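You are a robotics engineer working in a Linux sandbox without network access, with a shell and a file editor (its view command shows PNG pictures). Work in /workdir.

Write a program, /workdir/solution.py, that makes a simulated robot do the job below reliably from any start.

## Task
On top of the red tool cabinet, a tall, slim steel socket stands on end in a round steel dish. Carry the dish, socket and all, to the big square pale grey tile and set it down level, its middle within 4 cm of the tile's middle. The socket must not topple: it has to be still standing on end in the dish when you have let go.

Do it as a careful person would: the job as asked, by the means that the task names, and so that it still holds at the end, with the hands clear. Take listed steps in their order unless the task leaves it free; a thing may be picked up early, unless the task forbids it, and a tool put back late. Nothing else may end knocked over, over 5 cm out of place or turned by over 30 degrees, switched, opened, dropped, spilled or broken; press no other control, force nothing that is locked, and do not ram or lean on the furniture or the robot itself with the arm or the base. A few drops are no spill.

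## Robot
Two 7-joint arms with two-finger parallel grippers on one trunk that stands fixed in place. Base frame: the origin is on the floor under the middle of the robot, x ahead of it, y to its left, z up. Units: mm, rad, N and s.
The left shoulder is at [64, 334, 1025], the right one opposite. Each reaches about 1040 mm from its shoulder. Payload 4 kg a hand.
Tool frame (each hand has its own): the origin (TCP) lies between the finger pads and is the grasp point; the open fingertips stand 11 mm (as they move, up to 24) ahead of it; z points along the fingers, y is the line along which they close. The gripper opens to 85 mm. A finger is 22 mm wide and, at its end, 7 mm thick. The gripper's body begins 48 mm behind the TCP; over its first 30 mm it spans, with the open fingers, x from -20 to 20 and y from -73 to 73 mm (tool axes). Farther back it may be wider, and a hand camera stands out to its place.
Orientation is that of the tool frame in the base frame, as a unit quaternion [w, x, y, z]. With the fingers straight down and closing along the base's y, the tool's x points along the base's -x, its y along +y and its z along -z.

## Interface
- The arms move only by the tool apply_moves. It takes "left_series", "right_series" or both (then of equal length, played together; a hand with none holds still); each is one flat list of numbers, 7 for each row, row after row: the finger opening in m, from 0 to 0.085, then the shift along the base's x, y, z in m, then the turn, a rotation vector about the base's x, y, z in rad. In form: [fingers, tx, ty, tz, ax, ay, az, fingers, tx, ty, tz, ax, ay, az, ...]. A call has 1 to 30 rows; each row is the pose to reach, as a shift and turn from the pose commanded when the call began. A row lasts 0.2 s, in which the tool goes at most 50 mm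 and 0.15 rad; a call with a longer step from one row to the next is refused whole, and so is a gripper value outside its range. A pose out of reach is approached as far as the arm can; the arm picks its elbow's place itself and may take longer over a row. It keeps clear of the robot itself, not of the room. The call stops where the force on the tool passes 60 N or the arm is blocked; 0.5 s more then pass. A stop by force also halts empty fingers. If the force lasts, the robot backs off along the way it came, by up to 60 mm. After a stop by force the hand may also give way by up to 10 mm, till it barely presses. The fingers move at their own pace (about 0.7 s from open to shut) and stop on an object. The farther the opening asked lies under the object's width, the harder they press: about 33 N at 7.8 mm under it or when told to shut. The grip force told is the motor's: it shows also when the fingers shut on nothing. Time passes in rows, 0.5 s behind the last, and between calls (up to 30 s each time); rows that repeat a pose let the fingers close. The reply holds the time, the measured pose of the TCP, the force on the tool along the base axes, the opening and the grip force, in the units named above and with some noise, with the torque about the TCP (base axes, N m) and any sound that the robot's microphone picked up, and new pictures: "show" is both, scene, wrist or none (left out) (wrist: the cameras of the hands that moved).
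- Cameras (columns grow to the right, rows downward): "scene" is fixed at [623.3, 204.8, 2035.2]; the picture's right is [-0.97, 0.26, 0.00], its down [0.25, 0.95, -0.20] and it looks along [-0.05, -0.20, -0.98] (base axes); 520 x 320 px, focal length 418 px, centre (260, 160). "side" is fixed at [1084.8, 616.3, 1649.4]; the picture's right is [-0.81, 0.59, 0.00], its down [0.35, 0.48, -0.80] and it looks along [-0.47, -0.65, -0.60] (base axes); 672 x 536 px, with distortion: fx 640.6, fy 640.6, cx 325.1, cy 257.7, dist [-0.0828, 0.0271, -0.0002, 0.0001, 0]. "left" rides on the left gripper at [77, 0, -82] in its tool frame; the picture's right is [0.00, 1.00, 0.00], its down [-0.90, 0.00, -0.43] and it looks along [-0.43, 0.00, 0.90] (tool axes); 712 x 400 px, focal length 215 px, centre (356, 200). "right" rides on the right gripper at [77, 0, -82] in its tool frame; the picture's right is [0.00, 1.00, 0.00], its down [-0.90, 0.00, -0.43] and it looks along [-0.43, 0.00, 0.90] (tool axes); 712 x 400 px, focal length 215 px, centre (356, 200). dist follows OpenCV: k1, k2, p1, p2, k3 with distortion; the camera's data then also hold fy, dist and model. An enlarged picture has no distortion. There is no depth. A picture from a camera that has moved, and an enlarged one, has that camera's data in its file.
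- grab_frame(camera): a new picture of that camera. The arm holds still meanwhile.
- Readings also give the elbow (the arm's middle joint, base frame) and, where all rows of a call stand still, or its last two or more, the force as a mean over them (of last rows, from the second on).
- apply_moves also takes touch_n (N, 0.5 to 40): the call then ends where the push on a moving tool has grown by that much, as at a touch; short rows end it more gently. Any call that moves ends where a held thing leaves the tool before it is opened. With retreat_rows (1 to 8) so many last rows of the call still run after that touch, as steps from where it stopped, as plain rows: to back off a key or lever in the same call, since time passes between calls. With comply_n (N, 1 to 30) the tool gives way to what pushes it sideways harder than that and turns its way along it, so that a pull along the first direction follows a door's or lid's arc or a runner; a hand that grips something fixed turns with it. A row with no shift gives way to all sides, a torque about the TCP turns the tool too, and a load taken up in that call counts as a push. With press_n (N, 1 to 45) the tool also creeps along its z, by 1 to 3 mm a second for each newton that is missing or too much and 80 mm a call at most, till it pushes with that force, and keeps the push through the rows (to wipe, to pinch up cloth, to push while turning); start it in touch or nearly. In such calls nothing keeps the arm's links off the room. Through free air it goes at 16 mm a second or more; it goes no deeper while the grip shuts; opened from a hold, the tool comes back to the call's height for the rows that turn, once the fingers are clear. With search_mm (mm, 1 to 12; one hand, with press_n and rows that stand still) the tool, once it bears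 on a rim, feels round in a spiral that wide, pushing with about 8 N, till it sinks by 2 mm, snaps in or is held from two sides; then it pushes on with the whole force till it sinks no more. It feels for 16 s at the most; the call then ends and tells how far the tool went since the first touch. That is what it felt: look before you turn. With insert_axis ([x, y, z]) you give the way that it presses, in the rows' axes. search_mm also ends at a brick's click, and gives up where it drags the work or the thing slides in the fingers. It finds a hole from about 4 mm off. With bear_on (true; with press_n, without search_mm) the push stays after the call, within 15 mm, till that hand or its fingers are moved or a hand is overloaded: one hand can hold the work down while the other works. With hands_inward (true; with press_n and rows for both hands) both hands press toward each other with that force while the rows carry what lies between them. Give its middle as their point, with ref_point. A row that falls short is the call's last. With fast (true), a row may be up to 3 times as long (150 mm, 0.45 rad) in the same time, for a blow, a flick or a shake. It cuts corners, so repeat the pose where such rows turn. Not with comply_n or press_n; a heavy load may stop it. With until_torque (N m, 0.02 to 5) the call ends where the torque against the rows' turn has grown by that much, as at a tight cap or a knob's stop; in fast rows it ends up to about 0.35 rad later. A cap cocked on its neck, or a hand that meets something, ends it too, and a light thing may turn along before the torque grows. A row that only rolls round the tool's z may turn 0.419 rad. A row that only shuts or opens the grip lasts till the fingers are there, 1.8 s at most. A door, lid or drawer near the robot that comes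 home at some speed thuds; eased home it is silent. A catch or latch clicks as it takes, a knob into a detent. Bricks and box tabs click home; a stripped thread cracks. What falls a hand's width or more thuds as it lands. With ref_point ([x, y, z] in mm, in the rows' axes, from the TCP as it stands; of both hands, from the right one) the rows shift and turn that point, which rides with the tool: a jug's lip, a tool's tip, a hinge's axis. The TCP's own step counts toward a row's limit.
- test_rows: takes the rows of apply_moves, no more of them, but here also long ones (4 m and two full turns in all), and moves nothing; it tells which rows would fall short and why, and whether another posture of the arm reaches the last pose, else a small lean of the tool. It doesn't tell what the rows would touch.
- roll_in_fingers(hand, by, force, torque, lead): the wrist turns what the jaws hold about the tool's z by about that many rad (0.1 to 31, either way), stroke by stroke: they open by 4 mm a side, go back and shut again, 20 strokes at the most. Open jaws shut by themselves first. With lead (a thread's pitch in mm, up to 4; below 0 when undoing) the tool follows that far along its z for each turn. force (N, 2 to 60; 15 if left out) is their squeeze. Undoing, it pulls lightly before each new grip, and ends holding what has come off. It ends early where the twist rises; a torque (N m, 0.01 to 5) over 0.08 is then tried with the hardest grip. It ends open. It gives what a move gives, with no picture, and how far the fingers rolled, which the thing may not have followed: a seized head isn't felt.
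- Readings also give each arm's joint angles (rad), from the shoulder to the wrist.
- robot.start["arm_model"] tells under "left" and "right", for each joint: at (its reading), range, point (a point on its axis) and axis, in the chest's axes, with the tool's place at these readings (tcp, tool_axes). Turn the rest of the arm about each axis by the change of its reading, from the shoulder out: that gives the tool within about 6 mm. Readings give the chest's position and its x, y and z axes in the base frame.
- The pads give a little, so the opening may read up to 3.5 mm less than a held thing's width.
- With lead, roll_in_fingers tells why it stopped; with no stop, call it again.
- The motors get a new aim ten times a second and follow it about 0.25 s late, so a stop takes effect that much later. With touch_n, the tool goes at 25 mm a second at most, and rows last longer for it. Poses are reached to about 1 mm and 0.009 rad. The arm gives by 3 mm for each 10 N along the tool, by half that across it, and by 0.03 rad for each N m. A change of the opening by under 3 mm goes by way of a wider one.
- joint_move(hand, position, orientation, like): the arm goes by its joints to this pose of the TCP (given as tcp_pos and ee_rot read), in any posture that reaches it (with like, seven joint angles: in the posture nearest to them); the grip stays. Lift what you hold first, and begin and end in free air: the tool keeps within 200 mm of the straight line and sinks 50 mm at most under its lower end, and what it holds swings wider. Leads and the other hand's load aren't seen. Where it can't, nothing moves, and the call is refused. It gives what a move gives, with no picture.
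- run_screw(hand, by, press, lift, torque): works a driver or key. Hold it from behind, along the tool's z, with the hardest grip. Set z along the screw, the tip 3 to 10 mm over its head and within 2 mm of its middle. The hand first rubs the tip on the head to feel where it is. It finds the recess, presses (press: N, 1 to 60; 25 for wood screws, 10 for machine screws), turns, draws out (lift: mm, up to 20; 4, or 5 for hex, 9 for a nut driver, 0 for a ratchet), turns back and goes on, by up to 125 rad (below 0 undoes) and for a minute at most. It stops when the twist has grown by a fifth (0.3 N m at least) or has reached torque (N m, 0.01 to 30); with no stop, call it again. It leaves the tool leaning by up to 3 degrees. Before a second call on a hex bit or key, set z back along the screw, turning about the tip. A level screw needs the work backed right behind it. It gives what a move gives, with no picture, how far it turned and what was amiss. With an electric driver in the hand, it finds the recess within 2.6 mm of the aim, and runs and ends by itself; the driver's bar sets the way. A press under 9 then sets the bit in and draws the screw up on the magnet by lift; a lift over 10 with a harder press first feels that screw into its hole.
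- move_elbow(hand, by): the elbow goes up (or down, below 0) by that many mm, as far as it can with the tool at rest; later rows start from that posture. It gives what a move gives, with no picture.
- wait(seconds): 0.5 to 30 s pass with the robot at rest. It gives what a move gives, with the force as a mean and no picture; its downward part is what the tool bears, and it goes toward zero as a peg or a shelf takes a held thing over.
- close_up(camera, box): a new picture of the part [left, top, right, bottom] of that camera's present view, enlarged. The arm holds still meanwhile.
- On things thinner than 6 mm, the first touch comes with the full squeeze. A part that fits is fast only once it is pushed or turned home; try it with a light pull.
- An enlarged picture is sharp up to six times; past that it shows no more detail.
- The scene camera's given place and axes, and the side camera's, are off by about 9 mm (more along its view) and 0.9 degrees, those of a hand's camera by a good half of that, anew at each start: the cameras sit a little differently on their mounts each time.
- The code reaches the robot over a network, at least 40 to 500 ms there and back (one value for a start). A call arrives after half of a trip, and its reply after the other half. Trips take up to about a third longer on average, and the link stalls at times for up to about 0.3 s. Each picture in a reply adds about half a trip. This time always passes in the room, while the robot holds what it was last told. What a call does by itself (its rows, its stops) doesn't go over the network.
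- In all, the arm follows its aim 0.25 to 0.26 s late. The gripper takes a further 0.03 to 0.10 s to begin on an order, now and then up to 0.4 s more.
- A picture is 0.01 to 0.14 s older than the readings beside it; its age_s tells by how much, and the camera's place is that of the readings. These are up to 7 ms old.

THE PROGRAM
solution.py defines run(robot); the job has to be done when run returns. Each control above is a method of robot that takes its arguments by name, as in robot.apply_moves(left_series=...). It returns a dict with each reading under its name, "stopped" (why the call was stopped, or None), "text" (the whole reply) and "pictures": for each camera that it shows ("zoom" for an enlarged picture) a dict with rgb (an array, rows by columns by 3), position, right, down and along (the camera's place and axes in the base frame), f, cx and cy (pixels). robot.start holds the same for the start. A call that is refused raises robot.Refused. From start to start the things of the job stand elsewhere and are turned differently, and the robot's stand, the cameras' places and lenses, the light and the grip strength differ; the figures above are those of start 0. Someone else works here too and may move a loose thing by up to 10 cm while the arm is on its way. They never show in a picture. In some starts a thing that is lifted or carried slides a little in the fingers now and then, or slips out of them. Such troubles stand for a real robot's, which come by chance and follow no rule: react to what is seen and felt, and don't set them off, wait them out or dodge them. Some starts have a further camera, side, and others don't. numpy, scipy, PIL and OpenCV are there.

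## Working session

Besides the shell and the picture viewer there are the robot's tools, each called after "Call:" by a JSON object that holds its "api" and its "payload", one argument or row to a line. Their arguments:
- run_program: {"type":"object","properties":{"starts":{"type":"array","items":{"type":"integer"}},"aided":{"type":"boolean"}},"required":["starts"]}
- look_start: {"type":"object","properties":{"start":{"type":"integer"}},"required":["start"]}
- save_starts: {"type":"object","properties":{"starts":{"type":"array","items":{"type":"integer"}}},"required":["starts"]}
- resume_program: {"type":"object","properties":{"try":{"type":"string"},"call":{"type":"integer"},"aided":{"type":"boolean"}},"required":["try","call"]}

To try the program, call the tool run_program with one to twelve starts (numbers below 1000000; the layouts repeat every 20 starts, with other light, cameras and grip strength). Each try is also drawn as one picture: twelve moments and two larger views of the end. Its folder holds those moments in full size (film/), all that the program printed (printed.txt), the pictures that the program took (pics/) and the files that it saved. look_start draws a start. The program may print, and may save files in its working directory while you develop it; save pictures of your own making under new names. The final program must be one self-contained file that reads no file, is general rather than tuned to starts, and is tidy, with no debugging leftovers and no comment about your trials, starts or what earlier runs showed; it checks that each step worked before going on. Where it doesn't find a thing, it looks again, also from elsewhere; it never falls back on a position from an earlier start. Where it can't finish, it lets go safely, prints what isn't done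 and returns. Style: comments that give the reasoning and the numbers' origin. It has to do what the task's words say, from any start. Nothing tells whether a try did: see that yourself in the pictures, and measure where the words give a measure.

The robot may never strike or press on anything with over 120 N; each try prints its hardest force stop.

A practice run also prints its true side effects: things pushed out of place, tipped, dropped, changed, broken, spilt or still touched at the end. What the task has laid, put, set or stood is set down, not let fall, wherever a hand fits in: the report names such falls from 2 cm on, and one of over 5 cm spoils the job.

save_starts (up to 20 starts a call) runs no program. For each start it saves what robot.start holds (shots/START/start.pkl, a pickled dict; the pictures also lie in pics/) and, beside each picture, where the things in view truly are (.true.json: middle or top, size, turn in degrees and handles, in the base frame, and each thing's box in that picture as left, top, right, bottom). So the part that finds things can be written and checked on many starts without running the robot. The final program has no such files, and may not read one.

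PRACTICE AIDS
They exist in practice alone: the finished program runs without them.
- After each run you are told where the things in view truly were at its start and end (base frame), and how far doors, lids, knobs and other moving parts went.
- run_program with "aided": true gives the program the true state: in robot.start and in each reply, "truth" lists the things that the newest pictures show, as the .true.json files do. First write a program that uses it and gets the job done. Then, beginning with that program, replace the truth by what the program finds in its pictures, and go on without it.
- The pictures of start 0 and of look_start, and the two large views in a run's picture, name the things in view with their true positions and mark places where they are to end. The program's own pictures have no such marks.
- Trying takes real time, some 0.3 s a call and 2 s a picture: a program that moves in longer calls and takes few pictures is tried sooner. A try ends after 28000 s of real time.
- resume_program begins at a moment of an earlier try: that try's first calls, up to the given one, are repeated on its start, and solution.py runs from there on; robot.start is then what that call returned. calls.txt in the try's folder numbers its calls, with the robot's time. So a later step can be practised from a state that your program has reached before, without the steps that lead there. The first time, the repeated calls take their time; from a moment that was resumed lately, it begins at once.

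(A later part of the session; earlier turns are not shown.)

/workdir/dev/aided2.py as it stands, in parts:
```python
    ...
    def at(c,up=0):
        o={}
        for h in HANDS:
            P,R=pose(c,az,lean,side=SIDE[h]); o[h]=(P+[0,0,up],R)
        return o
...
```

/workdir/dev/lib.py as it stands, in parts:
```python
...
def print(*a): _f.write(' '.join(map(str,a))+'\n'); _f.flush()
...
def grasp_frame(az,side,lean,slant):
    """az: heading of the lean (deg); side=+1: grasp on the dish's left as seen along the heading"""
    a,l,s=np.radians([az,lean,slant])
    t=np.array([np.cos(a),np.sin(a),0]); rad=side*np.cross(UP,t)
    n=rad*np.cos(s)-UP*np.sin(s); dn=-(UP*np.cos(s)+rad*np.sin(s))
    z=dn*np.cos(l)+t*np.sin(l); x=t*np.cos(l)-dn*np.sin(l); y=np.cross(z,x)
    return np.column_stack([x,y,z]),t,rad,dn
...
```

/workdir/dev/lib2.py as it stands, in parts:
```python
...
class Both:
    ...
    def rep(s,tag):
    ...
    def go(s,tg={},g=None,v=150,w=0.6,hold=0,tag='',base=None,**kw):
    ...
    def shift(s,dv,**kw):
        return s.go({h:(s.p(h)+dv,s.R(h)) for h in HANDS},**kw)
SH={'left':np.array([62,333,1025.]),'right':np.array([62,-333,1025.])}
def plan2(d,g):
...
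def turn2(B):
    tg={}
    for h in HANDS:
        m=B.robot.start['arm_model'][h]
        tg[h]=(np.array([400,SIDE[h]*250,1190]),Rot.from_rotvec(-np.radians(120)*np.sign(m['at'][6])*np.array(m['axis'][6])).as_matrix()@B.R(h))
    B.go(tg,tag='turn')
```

View /tmp/a.png

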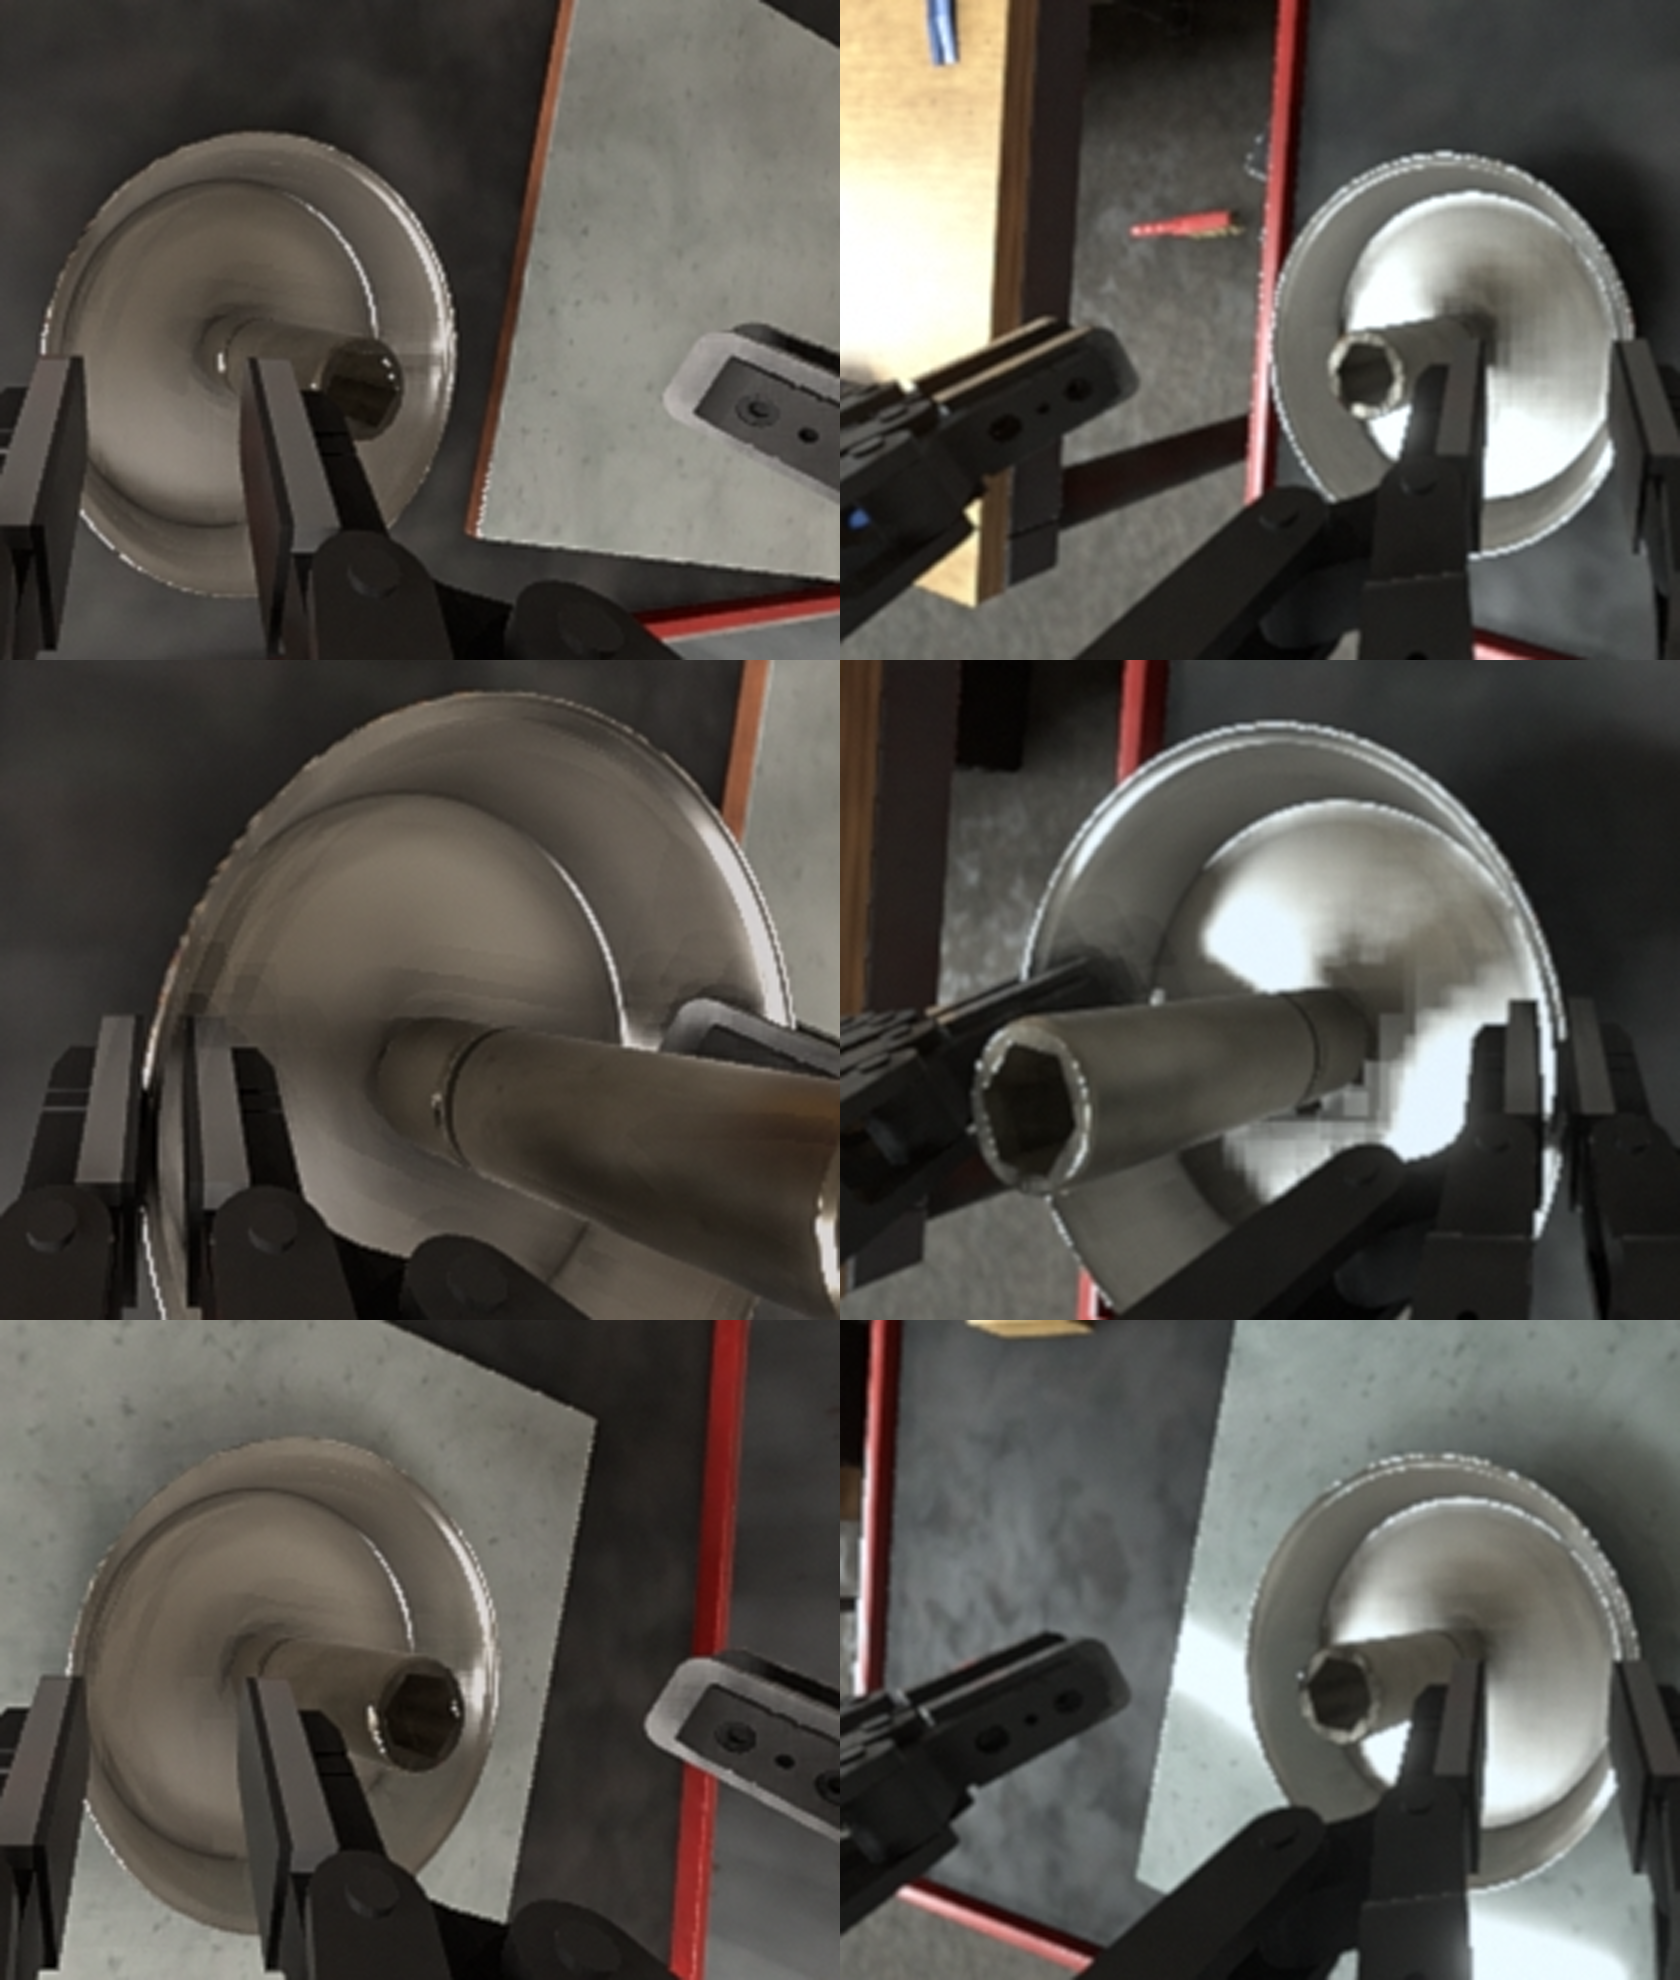

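```bash
cd /workdir; python - <<'E'
import pickle,numpy as np
np.set_printoptions(precision=1,suppress=True,linewidth=200)
for s in (18,23,22):
    L=pickle.load(open(f'runs/009_start{s}/log.pkl','rb'))
    tags=[l.split()[0] for l in open(f'runs/009_start{s}/trace.txt') if not l.startswith('plan')]
    print(s)
    for t,a,b in zip(tags[1:],L[:-1],L[1:]):
        if t in('turn','hover'): continue
        d=[np.array(b[h+'_tcp_pos'])-a[h+'_tcp_pos'] for h in ('left','right')]
        print(f'{t:7s}',d[0],d[1],np.array(b['left_tcp_pos'])-b['right_tcp_pos'],np.array(b['left_contact_force']),np.array(b['right_contact_force']),b['left_grip_width'],b['right_grip_width'])
E
cat runs/009_start18/calls.txt | head -8 | cut -c1-200
```

```text
18
hover2  [  1.2  -0.8 -51.4] [  0.    2.6 -52.1] [-12.6 146.7   0. ] [-0.5 -0.2  1. ] [ 0.2 -0.1  0. ] 26.0 26.3
down    [ -0.9   1.1 -46.2] [ -0.4  -2.2 -46.4] [-13.1 150.    0.2] [-0.7 -0.4  0.5] [-0.2  0.2 -0.7] 26.0 26.3
c12     [-0.3 -0.3 -0.1] [-0.3  0.5  0.1] [-13.1 149.2   0. ] [ 0.3 -0.2  0.1] [-0.2 -0.6 -0.5] 12.2 11.6
seat    [ 0.2 -0.6 -3.6] [-0.2  0.4 -3. ] [-12.7 148.2  -0.6] [0.1 0.8 0.5] [-0.1  0.   1.3] 12.2 11.6
c9      [ 0.2 -0.7  0.7] [ 0.   0.3 -0.1] [-12.5 147.2   0.2] [ 0.4 -2.4 -0.3] [-0.1  0.7  0.9] 9.5 9.4
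c6      [ 0.4 -1.2  0.5] [0.4 1.  0.6] [-12.5 145.    0.1] [ 1.9 -3.1  0.7] [0.5 3.8 0.4] 6.6 7.0
c0      [0.2 0.3 0.1] [-0.9  0.8  0.2] [-11.4 144.5   0. ] [ 2.1 -3.   0. ] [-1.1  3.2  1.2] 6.6 5.2
lift    [-0.5 -0.2 18.3] [-0.9 -0.1 18.5] [-11.  144.4  -0.2] [ 1.5 -2.4 -2.1] [-0.8  3.3 -2. ] 6.6 5.2
carry   [  7.4 -69.9   0.5] [  7.6 -70.4   0.8] [-11.2 144.9  -0.5] [ 2.5 -2.8 -2.3] [-1.8  2.8 -1.2] 6.6 5.2
carry   [  7.  -70.6  -0.1] [  7.  -70.3  -0.4] [-11.2 144.6  -0.2] [ 0.9 -2.5 -2.6] [-1.1  2.  -1.2] 6.6 5.2
carry   [  6.9 -69.9   0.4] [  7.3 -70.1   0.3] [-11.6 144.8  -0.1] [ 2.2 -3.  -2.6] [-1.2  3.3 -1.5] 6.6 5.2
carry   [  7.6 -70.8  -0.6] [  7.3 -70.7  -0.2] [-11.3 144.7  -0.5] [ 1.5 -4.4 -2.2] [-0.3  3.9 -1.6] 6.6 5.2
carry   [  5.9 -70.4  -0.4] [  6.4 -70.3  -0.6] [-11.8 144.6  -0.3] [ 1.3 -2.8 -2.3] [-1.7  3.  -1.8] 6.6 5.2
lower   [ 0.7 -0.4 -7.5] [ 0.2 -0.4 -6.9] [-11.3 144.6  -0.9] [ 0.9 -3.7 -2.5] [-0.3  2.8 -1.8] 6.6 5.2
lower   [-0.4  0.1 -1.3] [ 0.1  0.2 -1.4] [-11.8 144.5  -0.8] [ 2.7 -3.9 -0.9] [-2.3  3.4  0.3] 6.6 5.2
o9      [0.2 0.1 0.1] [ 0.7 -2.5  0.6] [-12.3 147.1  -1.3] [-0.3  0.2 -0.1] [-0.9 -0.4 -1.3] 10.0 9.8
o12     [-0.2 -0.1 -0.3] [ 0.3  0.3 -0.4] [-12.8 146.7  -1.2] [-1.  -0.6  0.1] [-0.2  0.5  0.3] 12.0 12.2
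o26     [0.  0.  0.1] [-0.1 -0.1  0. ] [-12.7 146.8  -1.1] [-0.2 -0.2  0.3] [0.1 0.1 0.4] 25.8 25.8
up      [ 0.3  2.5 80.7] [ 0.3  0.3 80.9] [-12.7 149.   -1.3] [-0.7 -0.3  0.2] [-0.3 -0.2 -0.3] 25.8 25.8
23
hover2  [ -0.5   0.7 -48.9] [  0.4   4.2 -56.2] [-14.9 147.1   4.5] [-0.4  0.2  0.3] [ 0.6 -0.3  0.1] 26.5 25.7
down    [  1.8  -0.6 -47.7] [ -0.7   0.  -41.5] [-12.4 146.5  -1.7] [ 0.1 -0.3  0.3] [ 0.  -0.5  0.4] 26.5 25.7
c12     [0. 0. 0.] [ 0.1  0.  -0.2] [-12.5 146.5  -1.5] [ 0.4 -0.4  0.2] [-0.3  0.2  0.1] 12.7 11.7
seat    [ 0.5  0.9 -2.5] [-0.1 -3.  -4. ] [-11.9 150.4   0. ] [-0.3 -0.4  1.4] [0.1 0.1 0.5] 12.7 11.7
c9      [ 0.  -1.6 -0.5] [-0.3  1.3 -0.2] [-11.6 147.5  -0.3] [ 0.  -2.5  1. ] [-0.6  2.3 -0.4] 9.9 10.0
c6      [ 0.1 -1.1  0.7] [-0.2  0.7  0.6] [-11.3 145.7  -0.2] [ 0.5 -5.4  0.8] [1.1 4.1 0.6] 6.8 7.2
c0      [ 0.5  0.4 -0.1] [-0.7  1.2  0.9] [-10.1 144.9  -1.2] [ 2.1 -3.6  2.1] [-1.8  3.4  1.2] 6.8 4.5
lift    [-0.5 -1.  18.6] [-1.6 -0.7 18.6] [ -9.  144.6  -1.2] [ 1.  -2.1 -3.3] [-2.3  3.5 -1.9] 6.8 4.5
carry   [ 11.1 -58.    3.6] [ 13.3 -60.8   0.4] [-11.2 147.4   2. ] [-1.2 -3.4  1.3] [ 1.2  3.4 -6.7] 4.6 4.2
carry   [  9.8 -58.7  -0.8] [ 10.3 -58.2   0.5] [-11.7 146.9   0.7] [0.5 1.3 1.3] [ 0.7 -1.3 -5.9] 4.6 4.8
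carry   [ 11.1 -60.7   0.6] [ 11.2 -61.    0.1] [-11.8 147.2   1.2] [-2.1 -1.5  1. ] [ 0.8  3.1 -6. ] 4.6 4.8
carry   [  9.  -58.2  -0.1] [  9.7 -58.5   0.2] [-12.5 147.5   0.9] [-0.5 -2.4  2.3] [ 0.3  2.2 -6. ] 4.6 4.8
carry   [ 10.4 -58.5  -0.1] [ 10.4 -58.6   0. ] [-12.5 147.6   0.8] [ 0.2 -3.7  2.9] [ 0.3  2.9 -7.1] 4.6 4.8
lower   [ 0.6 -0.9 -7.4] [ 0.4 -0.7 -7.9] [-12.3 147.4   1.3] [-1.2 -3.4  2.4] [ 0.6  3.3 -5.8] 4.6 4.8
lower   [ 0.  -0.1  0.3] [ 0.  -0.2 -1. ] [-12.3 147.5   2.6] [ 0.4 -4.7  3.7] [-0.8  2.3 -2.2] 4.6 4.8
o9      [ 0.3 -0.1  0.4] [ 0.1  0.  -1.1] [-12.1 147.4   4.1] [ 0.2 -0.1 -0.2] [ 1.4  0.1 -0.1] 9.9 10.1
o12     [0.  0.  0.2] [-0.1  0.1 -0.1] [-12.  147.3   4.4] [-0.1  0.4  0.5] [0.6 0.9 1.3] 12.1 12.0
o26     [0. 0. 0.] [0. 0. 0.] [-12.  147.3   4.4] [0.1 0.4 0.1] [-0.4  0.1  0. ] 25.9 25.8
up      [ 0.7  3.2 75.3] [ 0.6  0.1 79.5] [-11.9 150.4   0.2] [-0.3 -1.1 -0.7] [ 0.8 -0.3  0.8] 25.9 25.8
22
hover2  [  0.8   0.6 -50.7] [  0.9  -2.6 -51.8] [-26.6 148.5   0. ] [ 0.2 -0.3 -0.2] [ 0.2 -1.   0.5] 26.2 26.1
down    [  0.4   0.4 -45.9] [ -0.9   2.4 -47.3] [-25.3 146.5   1.4] [ 0.5  0.1 -0.4] [ 0.4 -0.3 -0.5] 26.2 26.1
c12     [-0.1 -0.1  0. ] [-0.1  0.   0.5] [-25.3 146.4   0.9] [-0.3  0.7  0. ] [ 0.1 -0.2 -0.3] 12.1 12.0
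seat    [-0.3 -0.1 -3.8] [-0.1 -0.1 -2.2] [-25.5 146.4  -0.7] [-0.5 -0.2 -0.8] [-0.1  0.7  0. ] 12.1 12.0
c9      [ 0.1 -1.   0.3] [ 0.3 -0.3  0.2] [-25.7 145.7  -0.6] [-0.3 -3.1  0.4] [0.2 0.1 1. ] 8.9 8.6
c6      [-0.1  0.   0.9] [-0.3  0.5  0.1] [-25.5 145.2   0.2] [-0.3 -2.4  1.9] [0.1 1.9 0.3] 7.2 7.0
c0      [ 0.5 -0.6  0.3] [-0.8  1.7  0.2] [-24.2 142.9   0.3] [ 2.4 -3.8  1.2] [-2.2  3.4  1.5] 5.5 3.7
lift    [ 0.1  5.  20.5] [ 1.7 -5.4 19.4] [-25.8 153.3   1.4] [ 0.4  4.1 -1.2] [-1.2 -5.1 -2.2] 2.6 3.1
carry   [ 23.  -64.7  -0.4] [ 22.2 -64.8   0.4] [-25.  153.4   0.6] [-0.3  4.   0. ] [-0.3 -4.6 -2.7] 2.6 3.1
carry   [ 23.5 -65.2   0.3] [ 23.5 -65.    0.4] [-25.  153.2   0.5] [ 1.5  4.7 -0.1] [-0.9 -5.3 -3.8] 2.6 3.1
carry   [ 22.4 -65.1   2.3] [ 22.9 -64.4   1.9] [-25.5 152.5   0.9] [-1.5  5.8  2.9] [ 0.9 -3.3 -1.4] 2.6 3.1
carry   [ 22.5 -65.1   0.6] [ 22.9 -65.   -1.4] [-25.9 152.4   2.9] [-2.7  6.4  2.9] [ 1.  -2.3 -0.3] 2.6 2.8
carry   [ 22.7 -65.1   0.2] [ 23.2 -65.    0.1] [-26.4 152.3   3. ] [-3.9  5.6  2.8] [-0.1 -3.8 -1.7] 2.6 2.8
lower   [ 0.2 -0.2 -0.1] [-0.1 -0.4 -0.5] [-26.1 152.5   3.4] [-4.4  7.6 10.5] [-0.4 -4.   6.7] 2.6 2.8
o9      [  0.1  -3.6 -10.6] [-0.2  1.7 -6.8] [-25.8 147.2  -0.4] [0.1 0.1 0.2] [ 0.5 -0.5 -0.2] 9.7 9.9
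o12     [-0.1  0.  -0.2] [ 0.   0.  -0.2] [-25.9 147.2  -0.4] [ 0.6  0.1 -0.6] [-0.3  0.5 -0.8] 11.9 11.9
o26     [-0.1  0.   0. ] [0.  0.  0.1] [-26.  147.2  -0.5] [ 0.1  0.5 -0.3] [-0.3 -0.2  0.1] 25.9 25.9
up      [ 0.2  0.1 80.2] [ 0.2  0.2 81.1] [-26.  147.1  -1.4] [-0.4 -0.4  0.5] [-0.3 -0.2 -0.5] 25.9 25.9
1 4.4 s apply_moves
2 8.1 s apply_moves
3 10.0 s apply_moves
4 12.9 s apply_moves
5 14.4 s apply_moves
6 15.8 s apply_moves
7 17.6 s apply_moves
8 19.5 s apply_moves
```

```bash
cd /workdir; cat > dev/v.py <<'E'
import cv2
import numpy as np
from scipy.optimize import least_squares
from scipy.spatial.transform import Rotation

HANDS = ("left", "right")
UP = np.array([0.0, 0.0, 1.0])
RIM_RADIUS = 75.0
RIM_HEIGHT = 42.0
FLOOR_DEPTH = 28.0
TILE_SIDE = 300.0
TILE_THICKNESS = 9.0
SOCKET_RADIUS = 14.0
SOCKET_OVER_RIM = 46.0


def turn(vector):
    return Rotation.from_rotvec(vector).as_matrix()


def tool_pose(reading, hand):
    w, x, y, z = reading[hand + "_ee_rot"]
    return np.array(reading[hand + "_tcp_pos"], float), Rotation.from_quat([x, y, z, w]).as_matrix()


def circle(pose, radius=RIM_RADIUS, count=120):
    angle = np.arange(count) * 2 * np.pi / count
    outward = np.c_[np.cos(angle), np.sin(angle), 0 * angle] @ turn([pose[3], pose[4], 0]).T
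    return pose[:3] + radius * outward, outward


def square(pose, side=TILE_SIDE):
    angle = pose[3] + np.repeat(np.arange(4) * np.pi / 2, 30)
    outward = np.c_[np.cos(angle), np.sin(angle), 0 * angle]
    along = np.tile(np.linspace(-0.47, 0.47, 30), 4)[:, None] * np.cross(UP, outward)
    return pose[:3] + side * (outward / 2 + along), outward


class View:
    def __init__(self, picture, reading, camera, mount=None):
        self.camera, self.mount = camera, np.zeros(6) if mount is None else mount
        self.f, self.centre = picture["f"], np.array([picture["cx"], picture["cy"]]) - 0.5
        self.eye = np.array(picture["position"], float)
        self.axes = np.array([picture["right"], picture["down"], picture["along"]], float)
        rgb = np.ascontiguousarray(picture["rgb"])
        if "dist" in picture:
            def lens(fy):
                return np.array([[self.f, 0, self.centre[0]], [0, fy, self.centre[1]], [0, 0, 1]])
            rgb = cv2.undistort(rgb, lens(picture["fy"]), np.array(picture["dist"], float), None, lens(self.f))
        self.rgb = rgb.astype(np.float32)
        self.grippers = []
        for hand in HANDS:
            gap = reading[hand + "_grip_width"] / 2
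            boxes = [((-14, gap - 3, -20), (14, gap + 12, 27)), ((-22, gap - 5, -50), (22, gap + 32, -12)),
                     ((-22, 0, -80), (22, 73, -42))]
            boxes += [((lo[0], -hi[1], lo[2]), (hi[0], -lo[1], hi[2])) for lo, hi in boxes]
            if hand != camera:
                boxes.append(((-55, -55, -330), (100, 55, -70)))
            self.grippers.append((*tool_pose(reading, hand), np.array(boxes, float)))

    def project(self, points, mount=None):
        mount = self.mount if mount is None else mount
        local = ((points - self.eye) @ self.axes.T - mount[:3]) @ turn(mount[3:])
        return self.f * local[:, :2] / np.maximum(local[:, 2:], 1.0) + self.centre

    def shows(self, points, dish=None):
        pixels = self.project(points)
        shown = np.all((pixels > 4) & (pixels < np.array(self.rgb.shape[1::-1]) - 5), axis=1)
        eye = self.eye + self.mount[:3] @ self.axes
        for position, axes, boxes in self.grippers:
            start, ray = (eye - position) @ axes, (points - eye) @ axes + 1e-9
            for low, high in boxes:
                a, b = (low - start) / ray, (high - start) / ray
                shown &= np.maximum(np.minimum(a, b).max(1), 0) > np.minimum(np.maximum(a, b).min(1), 1)
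        if dish is not None:
            for height, radius in ((0, RIM_RADIUS + 5), (-FLOOR_DEPTH, RIM_RADIUS - 5)):
                share = (dish[2] + height - eye[2]) / (points[:, 2:] - eye[2])
                shown &= np.linalg.norm((eye + share * (points - eye) - dish[:3])[:, :2], axis=1) > radius
        return shown

    def sample(self, pixels, blur=0.0):
        image = cv2.GaussianBlur(self.rgb, (0, 0), blur) if blur > 0.4 else self.rgb
        return cv2.remap(image, pixels.astype(np.float32), None, cv2.INTER_LINEAR, borderMode=cv2.BORDER_REPLICATE)


def edge_map(views, centre, half, step, pale, dish=None):
    """Edges as seen from straight above, on a level plane round `centre`."""
    ticks = np.arange(-half, half + 1) * step
    grid = centre[:3] + np.stack([*np.meshgrid(ticks, ticks), np.zeros((len(ticks),) * 2)], axis=-1)
    points = grid.reshape(-1, 3)
    field, seen = 0, 0
    for view in views:
        pixels_per_cell = step * view.f / np.linalg.norm(centre[:3] - view.eye)
        top = view.sample(view.project(points).reshape(*grid.shape[:2], 2), 0.4 * pixels_per_cell)
        top = np.sqrt(top[..., 2:] if pale else top)
        gy, gx = np.gradient(top, axis=(0, 1))
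        size = (gx ** 2 + gy ** 2).mean(-1) + (0.5 if pale else 0.2) ** 2
        if pale:
            edges = -np.dstack([gx, gy]) / np.sqrt(size)[..., None]
        else:
            edges = np.dstack([(gx ** 2 - gy ** 2).mean(-1), 2 * (gx * gy).mean(-1)]) / size[..., None]
        shown = view.shows(points, dish).reshape(grid.shape[:2])
        field, seen = field + edges * shown[..., None], seen + shown
    return (field / len(views)).astype(np.float32), (seen / len(views)).astype(np.float32)


def search(views, outline, poses, reach, step, pale, dish=None, allowed=None, least=0.4):
    """The best place for an outline within `reach` of any of the poses: (score, pose)."""
    best, maps = (-1.0, None), {}
    for pose in poses:
        points, outward = outline(pose)
        size = int(np.linalg.norm(points - pose[:3], axis=1).max() / step) + 1
        cells = int(reach / step)
        if pose[2] not in maps:
            maps = {pose[2]: edge_map(views, pose, size + cells, step, pale, dish)}
        field, seen = maps[pose[2]]
        nx, ny = outward[:, 0], outward[:, 1]
        column, row = np.round((points - pose[:3])[:, :2] / step + size).astype(int).T
        kernel = np.zeros((2 * size + 1, 2 * size + 1, 3), np.float32)
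        np.add.at(kernel, (row, column), np.c_[nx, ny, nx * 0 + 1] if pale else np.c_[nx ** 2 - ny ** 2, 2 * nx * ny, nx * 0 + 1])
        score = cv2.matchTemplate(field, kernel[..., :2].copy(), cv2.TM_CCORR)
        score /= np.maximum(cv2.matchTemplate(seen, kernel[..., 2].copy(), cv2.TM_CCORR), least * len(points))
        rows, columns = np.indices(score.shape)
        places = pose[:2] + (np.dstack([columns, rows]) - cells) * step
        if allowed is not None:
            score[~allowed(places)] = -1
        top = np.unravel_index(score.argmax(), score.shape)
        if score[top] > best[0]:
            best = (float(score[top]), np.r_[places[top], pose[2:]])
    return best
E
cat > dev/t1.py <<'E'
import sys,pickle,json,time,numpy as np
sys.path.insert(0,'/workdir/dev')
from v import *
np.set_printoptions(precision=1,suppress=True,linewidth=200)
def starts():
    for s in range(20):
        yield s,pickle.load(open(f'/workdir/shots/{s}/start.pkl','rb')),{t['name']:t for t in json.load(open(f'/workdir/shots/{s}/pics/000_scene.true.json'))['things']}
    for s in range(20,30):
        S=pickle.load(open(f'/workdir/runs/009_start{s}/log.pkl','rb'))[0]
        yield s,S,{t['name']:t for t in S['truth']}
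if __name__=='__main__':
  for s,S,T in starts():
    o=f'{s:2d}'
    for cam in ('scene','side'):
        t0=time.time()
        V=View(S['pictures'][cam],S,cam)
        sc,p=search([V],square,[np.array([700,0,z,np.radians(a)]) for z in range(880,1061,20) for a in range(0,90,3)],420,6,True,least=0.7)
        t=T['glazed floor tile']; d=T['steel parts dish']
        sd,q=search([V],circle,[np.array([*p[:2],p[2]+33,0,0])],600,4,False,dish=None,least=0.7)
        o+=f" | {cam} {sc:.2f} {p[:3]-[*t['centre'][:2],969]} {(np.degrees(p[3])-t['yaw']+45)%90-45:.0f}  dish {sd:.2f} {q[:3]-[*d['centre'][:2],1002]} {time.time()-t0:.1f}s"
    print(o)
E
python dev/t1.py
```

```text
 0 | scene 0.94 [-4. 14. 31.] 1  dish 0.85 [-3. 12. 31.] 2.1s | side 0.94 [-4.  2. 11.] 1  dish 0.91 [ 1.  0. 11.] 2.1s
 1 | scene 0.97 [ 4.  2. -9.] 0  dish 0.85 [-234.  178.   -9.] 1.9s | side 0.96 [-8.  8. 11.] 0  dish 0.90 [-6.  8. 11.] 1.9s
 2 | scene 0.95 [-19.  -1.  -9.] 2  dish 0.59 [-26.  -4.  -9.] 1.9s | side 0.95 [-1. -1. -9.] -1  dish 0.90 [ 0. -4. -9.] 1.9s
 3 | scene 0.97 [  2.  39. -29.] -1  dish 0.76 [  5.  38. -29.] 2.0s | side 0.95 [ 2. -3. -9.] -1  dish 0.92 [ 1. -4. -9.] 2.0s
 4 | scene 0.97 [-27.   4. -29.] -1  dish 0.66 [-16. -16. -29.] 1.9s | side 0.93 [ 3. -2. -9.] -1  dish 0.59 [ -2. -10.  -9.] 1.9s
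 5 | scene 0.99 [20. 12. 11.] 0  dish 0.83 [24. 10. 11.] 1.8s | side 0.98 [ 8.  6. 11.] 0  dish 0.90 [ 8.  0. 11.] 2.0s
 6 | scene 0.96 [-1. 17. -9.] -2  dish 0.82 [ 1. 18. -9.] 1.9s | side 0.93 [ 5. 17. 11.] 1  dish 0.91 [ 3. 10. 11.] 2.0s
 7 | scene 0.97 [-2. -6. -9.] 1  dish 0.92 [-289.  154.   -9.] 1.9s | side 0.97 [22. 12. 11.] 1  dish 0.87 [15.  8. 11.] 1.9s
 8 | scene 0.97 [-4. -7. 11.] 0  dish 0.90 [ -6. -10.  11.] 1.9s | side 0.97 [14. -1. -9.] 0  dish 0.91 [ 8.  0. -9.] 1.9s
 9 | scene 0.97 [-3. -8. 11.] 1  dish 0.70 [-238.  118.   11.] 1.9s | side 0.96 [ 9.  4. -9.] 1  dish 0.86 [ 6.  6. -9.] 2.0s
10 | scene 0.98 [-11.  16.  11.] 0  dish 0.77 [-14.  18.  11.] 2.0s | side 0.98 [ 1. -2. -9.] 0  dish 0.90 [ 2. -4. -9.] 2.0s
11 | scene 0.96 [ 8. 22. 11.] 1  dish 0.72 [-276.  100.   11.] 1.9s | side 0.97 [ 8. 28. -9.] 1  dish 0.93 [ 4. 14. -9.] 1.9s
12 | scene 0.94 [-10.   9.  11.] 2  dish 0.73 [-8.  9. 11.] 1.9s | side 0.96 [ 2. 15. 11.] -1  dish 0.76 [ 4. 11. 11.] 2.0s
13 | scene 0.97 [ 0. -9. 11.] 0  dish 0.76 [-2. -9. 11.] 2.1s | side 0.97 [ 0. 15. 11.] 0  dish 0.92 [ 2. 11. 11.] 2.2s
14 | scene 0.97 [ 7.  8. 11.] 1  dish 0.74 [ 6.  7. 11.] 1.9s | side 0.97 [-5.  8. -9.] 1  dish 0.93 [-2.  3. -9.] 2.0s
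15 | scene 0.95 [  3. -22.  -9.] 1  dish 0.69 [ 18. -37.  -9.] 2.0s | side 0.94 [-3.  8. -9.] 1  dish 0.74 [-8.  5. -9.] 2.0s
16 | scene 0.97 [ 3. 14. 11.] 1  dish 0.73 [ 2. 11. 11.] 2.0s | side 0.97 [ 3. -4. -9.] 1  dish 0.74 [ 6. -7. -9.] 2.0s
17 | scene 0.97 [-1. -6. -9.] 0  dish 0.75 [-2. -9. -9.] 1.9s | side 0.97 [-7. -6. -9.] 0  dish 0.78 [-4. -1. -9.] 1.9s
18 | scene 0.98 [ 0.  6. -9.] 1  dish 0.80 [-2.  6. -9.] 1.9s | side 0.97 [ 6.  0. -9.] 1  dish 0.92 [ 4. -4. -9.] 1.9s
19 | scene 0.98 [-6.  2. 11.] 1  dish 0.78 [-6.  4. 11.] 2.0s | side 0.95 [-6.  2. -9.] 1  dish 0.76 [-10.   8.  -9.] 2.2s
20 | scene 0.94 [ 2. -4. -9.] -2  dish 0.70 [ 35. -14.  -9.] 2.1s | side 0.97 [-16.  -4.  11.] 1  dish 0.88 [-11.  -2.  11.] 2.3s
21 | scene 0.95 [ 4.  2. 31.] 0  dish 0.89 [ 2. -2. 31.] 2.0s | side 0.97 [-2.  8. -9.] 0  dish 0.82 [ 0.  8. -9.] 1.9s
22 | scene 0.97 [11. -1. -9.] -1  dish 0.67 [12.  0. -9.] 1.9s | side 0.96 [-13.  17.  11.] -1  dish 0.89 [-8. 14. 11.] 1.9s
23 | scene 0.97 [-22.  27.  -9.] -1  dish 0.77 [-19.  26.  -9.] 2.0s | side 0.96 [ 2. 27. 11.] -1  dish 0.89 [ 5. 22. 11.] 2.3s
24 | scene 0.95 [ 3.  4. -9.] -1  dish 0.79 [ 2.  4. -9.] 2.3s | side 0.95 [-3.  4. 11.] -1  dish 0.73 [-4.  4. 11.] 2.3s
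25 | scene 0.97 [-28.  -6.  -9.] 0  dish 0.68 [-24.  -8.  -9.] 2.0s | side 0.97 [-4. 24. 31.] 0  dish 0.77 [ 0. 14. 31.] 2.0s
26 | scene 0.95 [-1.  5. 11.] -2  dish 0.82 [ 5.  2. 11.] 2.0s | side 0.94 [-19.  17.  11.] -2  dish 0.90 [-17.  10.  11.] 2.0s
27 | scene 0.98 [22. 12. 11.] 1  dish 0.72 [19.  8. 11.] 2.1s | side 0.97 [ 4. 18. 11.] 1  dish 0.92 [ 1. 14. 11.] 2.3s
28 | scene 0.96 [-10. -13.  -9.] 0  dish 0.74 [-228.  152.   -9.] 2.3s | side 0.97 [14. -7. 11.] 0  dish 0.94 [12. -2. 11.] 2.4s
29 | scene 0.97 [-3. 16. 11.] 1  dish 0.71 [-2. 14. 11.] 2.3s | side 0.95 [-3. 22. -9.] 1  dish 0.89 [-2. 12. -9.] 2.2s
```

```bash
cd /workdir; cat > dev/aided3.py <<'E'
def survey_pose(c,h,az,lean,slant,lat,roll=0):
    while True:
        R=grasp_frame(az,SIDE[h],lean,slant)[0]
        P=c-R@np.array([27,0,205.])+grasp_frame(az,SIDE[h],0,slant)[0][:,1]*lat*np.sign(grasp_frame(az,SIDE[h],0,0)[0][:,1]@grasp_frame(az,SIDE[h],0,0)[2])
        if np.linalg.norm(P-309.5*R[:,2]-SH[h])<685 or lean>=65: break
        lean+=5
    return P,R@Rot.from_euler('z',roll,degrees=True).as_matrix()
def run(robot):
    B=Both(robot)
    B.rep('start')
    dish=lambda:np.r_[B.T['steel parts dish']['centre'][:2],1002.]
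    tile=lambda:np.r_[B.T['glazed floor tile']['centre'][:2],1011.]
    w,az,lean=plan2(dish(),tile()); print('plan',w,az,lean)
    def at(c,up=0):
        o={}
        for h in HANDS:
            P,R=pose(c,az,lean,side=SIDE[h]); o[h]=(P+[0,0,up],R)
        return o
    turn2(B)
    B.go({h:(np.array([520,SIDE[h]*170,1190.]),grasp_frame(0,SIDE[h],35,0)[0]) for h in HANDS},tag='ready',show='both',hold=1)
    for k,a in enumerate([(30,0,115),(30,20,55,40),(30,20,55,-40),(30,40,0),(60,20,90)]):
        B.go({h:survey_pose(dish(),h,az,*a) for h in HANDS},tag=f'sv{k}',show='wrist',hold=1)
    B.go(at(dish(),100),g=26,tag='hover',show='wrist',hold=1)
    B.go(at(dish(),50),tag='hover2',show='wrist',hold=1)
    B.go(at(dish(),3),v=40,tag='down',touch_n=3,show='wrist')
    B.go(g=12,hold=1,tag='c12')
    B.go(at(dish(),0),v=10,tag='seat')
    for g in (9,6): B.go(g=g,hold=1,tag=f'c{g}')
    B.go(g=0,hold=1,tag='c0',show='wrist')
    B.shift(np.array([0,0,28]),v=15,hold=4,tag='lift',show='wrist')
    way=(tile()-dish())*[1,1,0]
    for k in range(5):
        B.shift(way/5,v=40,hold=3,tag='carry',show='wrist')
    for k in range(14):
        r=B.shift(np.array([0,0,-2.5]),v=8,hold=4,tag='lower')
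        if r['left_contact_force'][2]+r['right_contact_force'][2]>-1: break
    for g in (9,12,26): B.go(g=g,hold=1,tag=f'o{g}')
    B.shift(np.array([0,0,80]),v=60,tag='up',show='wrist',hold=1)
    B.go({h:survey_pose(dish()+[0,0,9],h,az,30,20,55) for h in HANDS},g=85,tag='end',show='both',hold=1)
    pickle.dump([robot.start]+B.log,open('log.pkl','wb'))
E
cat dev/lib.py dev/lib2.py dev/aided3.py > solution.py; python -c "
import os;os.chdir('/tmp');exec(open('/workdir/solution.py').read())
import sys
for h in HANDS:
  for a in [(30,0,115),(30,20,55,40),(30,40,0),(60,20,90)]:
    P,R=survey_pose(np.array([650,200,1002.]),h,0,*a); sys.stdout.write(f'{h} {a} {P.round()} {R[:,2].round(2)}\n')
"
```

```text
left (30, 0, 115) [ 524.  315. 1166.] [ 0.5   0.   -0.87]
left (30, 20, 55, 40) [ 524.  308. 1137.] [ 0.5  -0.3  -0.81]
left (30, 40, 0) [ 524.  305. 1128.] [ 0.5  -0.56 -0.66]
left (60, 20, 90) [ 459.  312. 1046.] [ 0.87 -0.17 -0.47]
right (30, 0, 115) [ 524.   85. 1166.] [ 0.5   0.   -0.87]
right (30, 20, 55, 40) [ 524.   92. 1137.] [ 0.5   0.3  -0.81]
right (30, 40, 0) [ 524.   95. 1128.] [ 0.5   0.56 -0.66]
right (60, 20, 90) [ 459.   88. 1046.] [ 0.87  0.17 -0.47]
```

```bash
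cd /workdir; sed -i 's/        if np.linalg.norm(P-309.5\*R\[:,2\]-SH\[h\])<685 or lean>=65: break/        P[2]=max(P[2],c[2]+100)\n&/; s/(60,20,90)/(55,20,90)/' dev/aided3.py; cat dev/lib.py dev/lib2.py dev/aided3.py > solution.py; head -12 dev/aided3.py
```

```text
def survey_pose(c,h,az,lean,slant,lat,roll=0):
    while True:
        R=grasp_frame(az,SIDE[h],lean,slant)[0]
        P=c-R@np.array([27,0,205.])+grasp_frame(az,SIDE[h],0,slant)[0][:,1]*lat*np.sign(grasp_frame(az,SIDE[h],0,0)[0][:,1]@grasp_frame(az,SIDE[h],0,0)[2])
        P[2]=max(P[2],c[2]+100)
        if np.linalg.norm(P-309.5*R[:,2]-SH[h])<685 or lean>=65: break
        lean+=5
    return P,R@Rot.from_euler('z',roll,degrees=True).as_matrix()
def run(robot):
    B=Both(robot)
    B.rep('start')
    dish=lambda:np.r_[B.T['steel parts dish']['centre'][:2],1002.]
```

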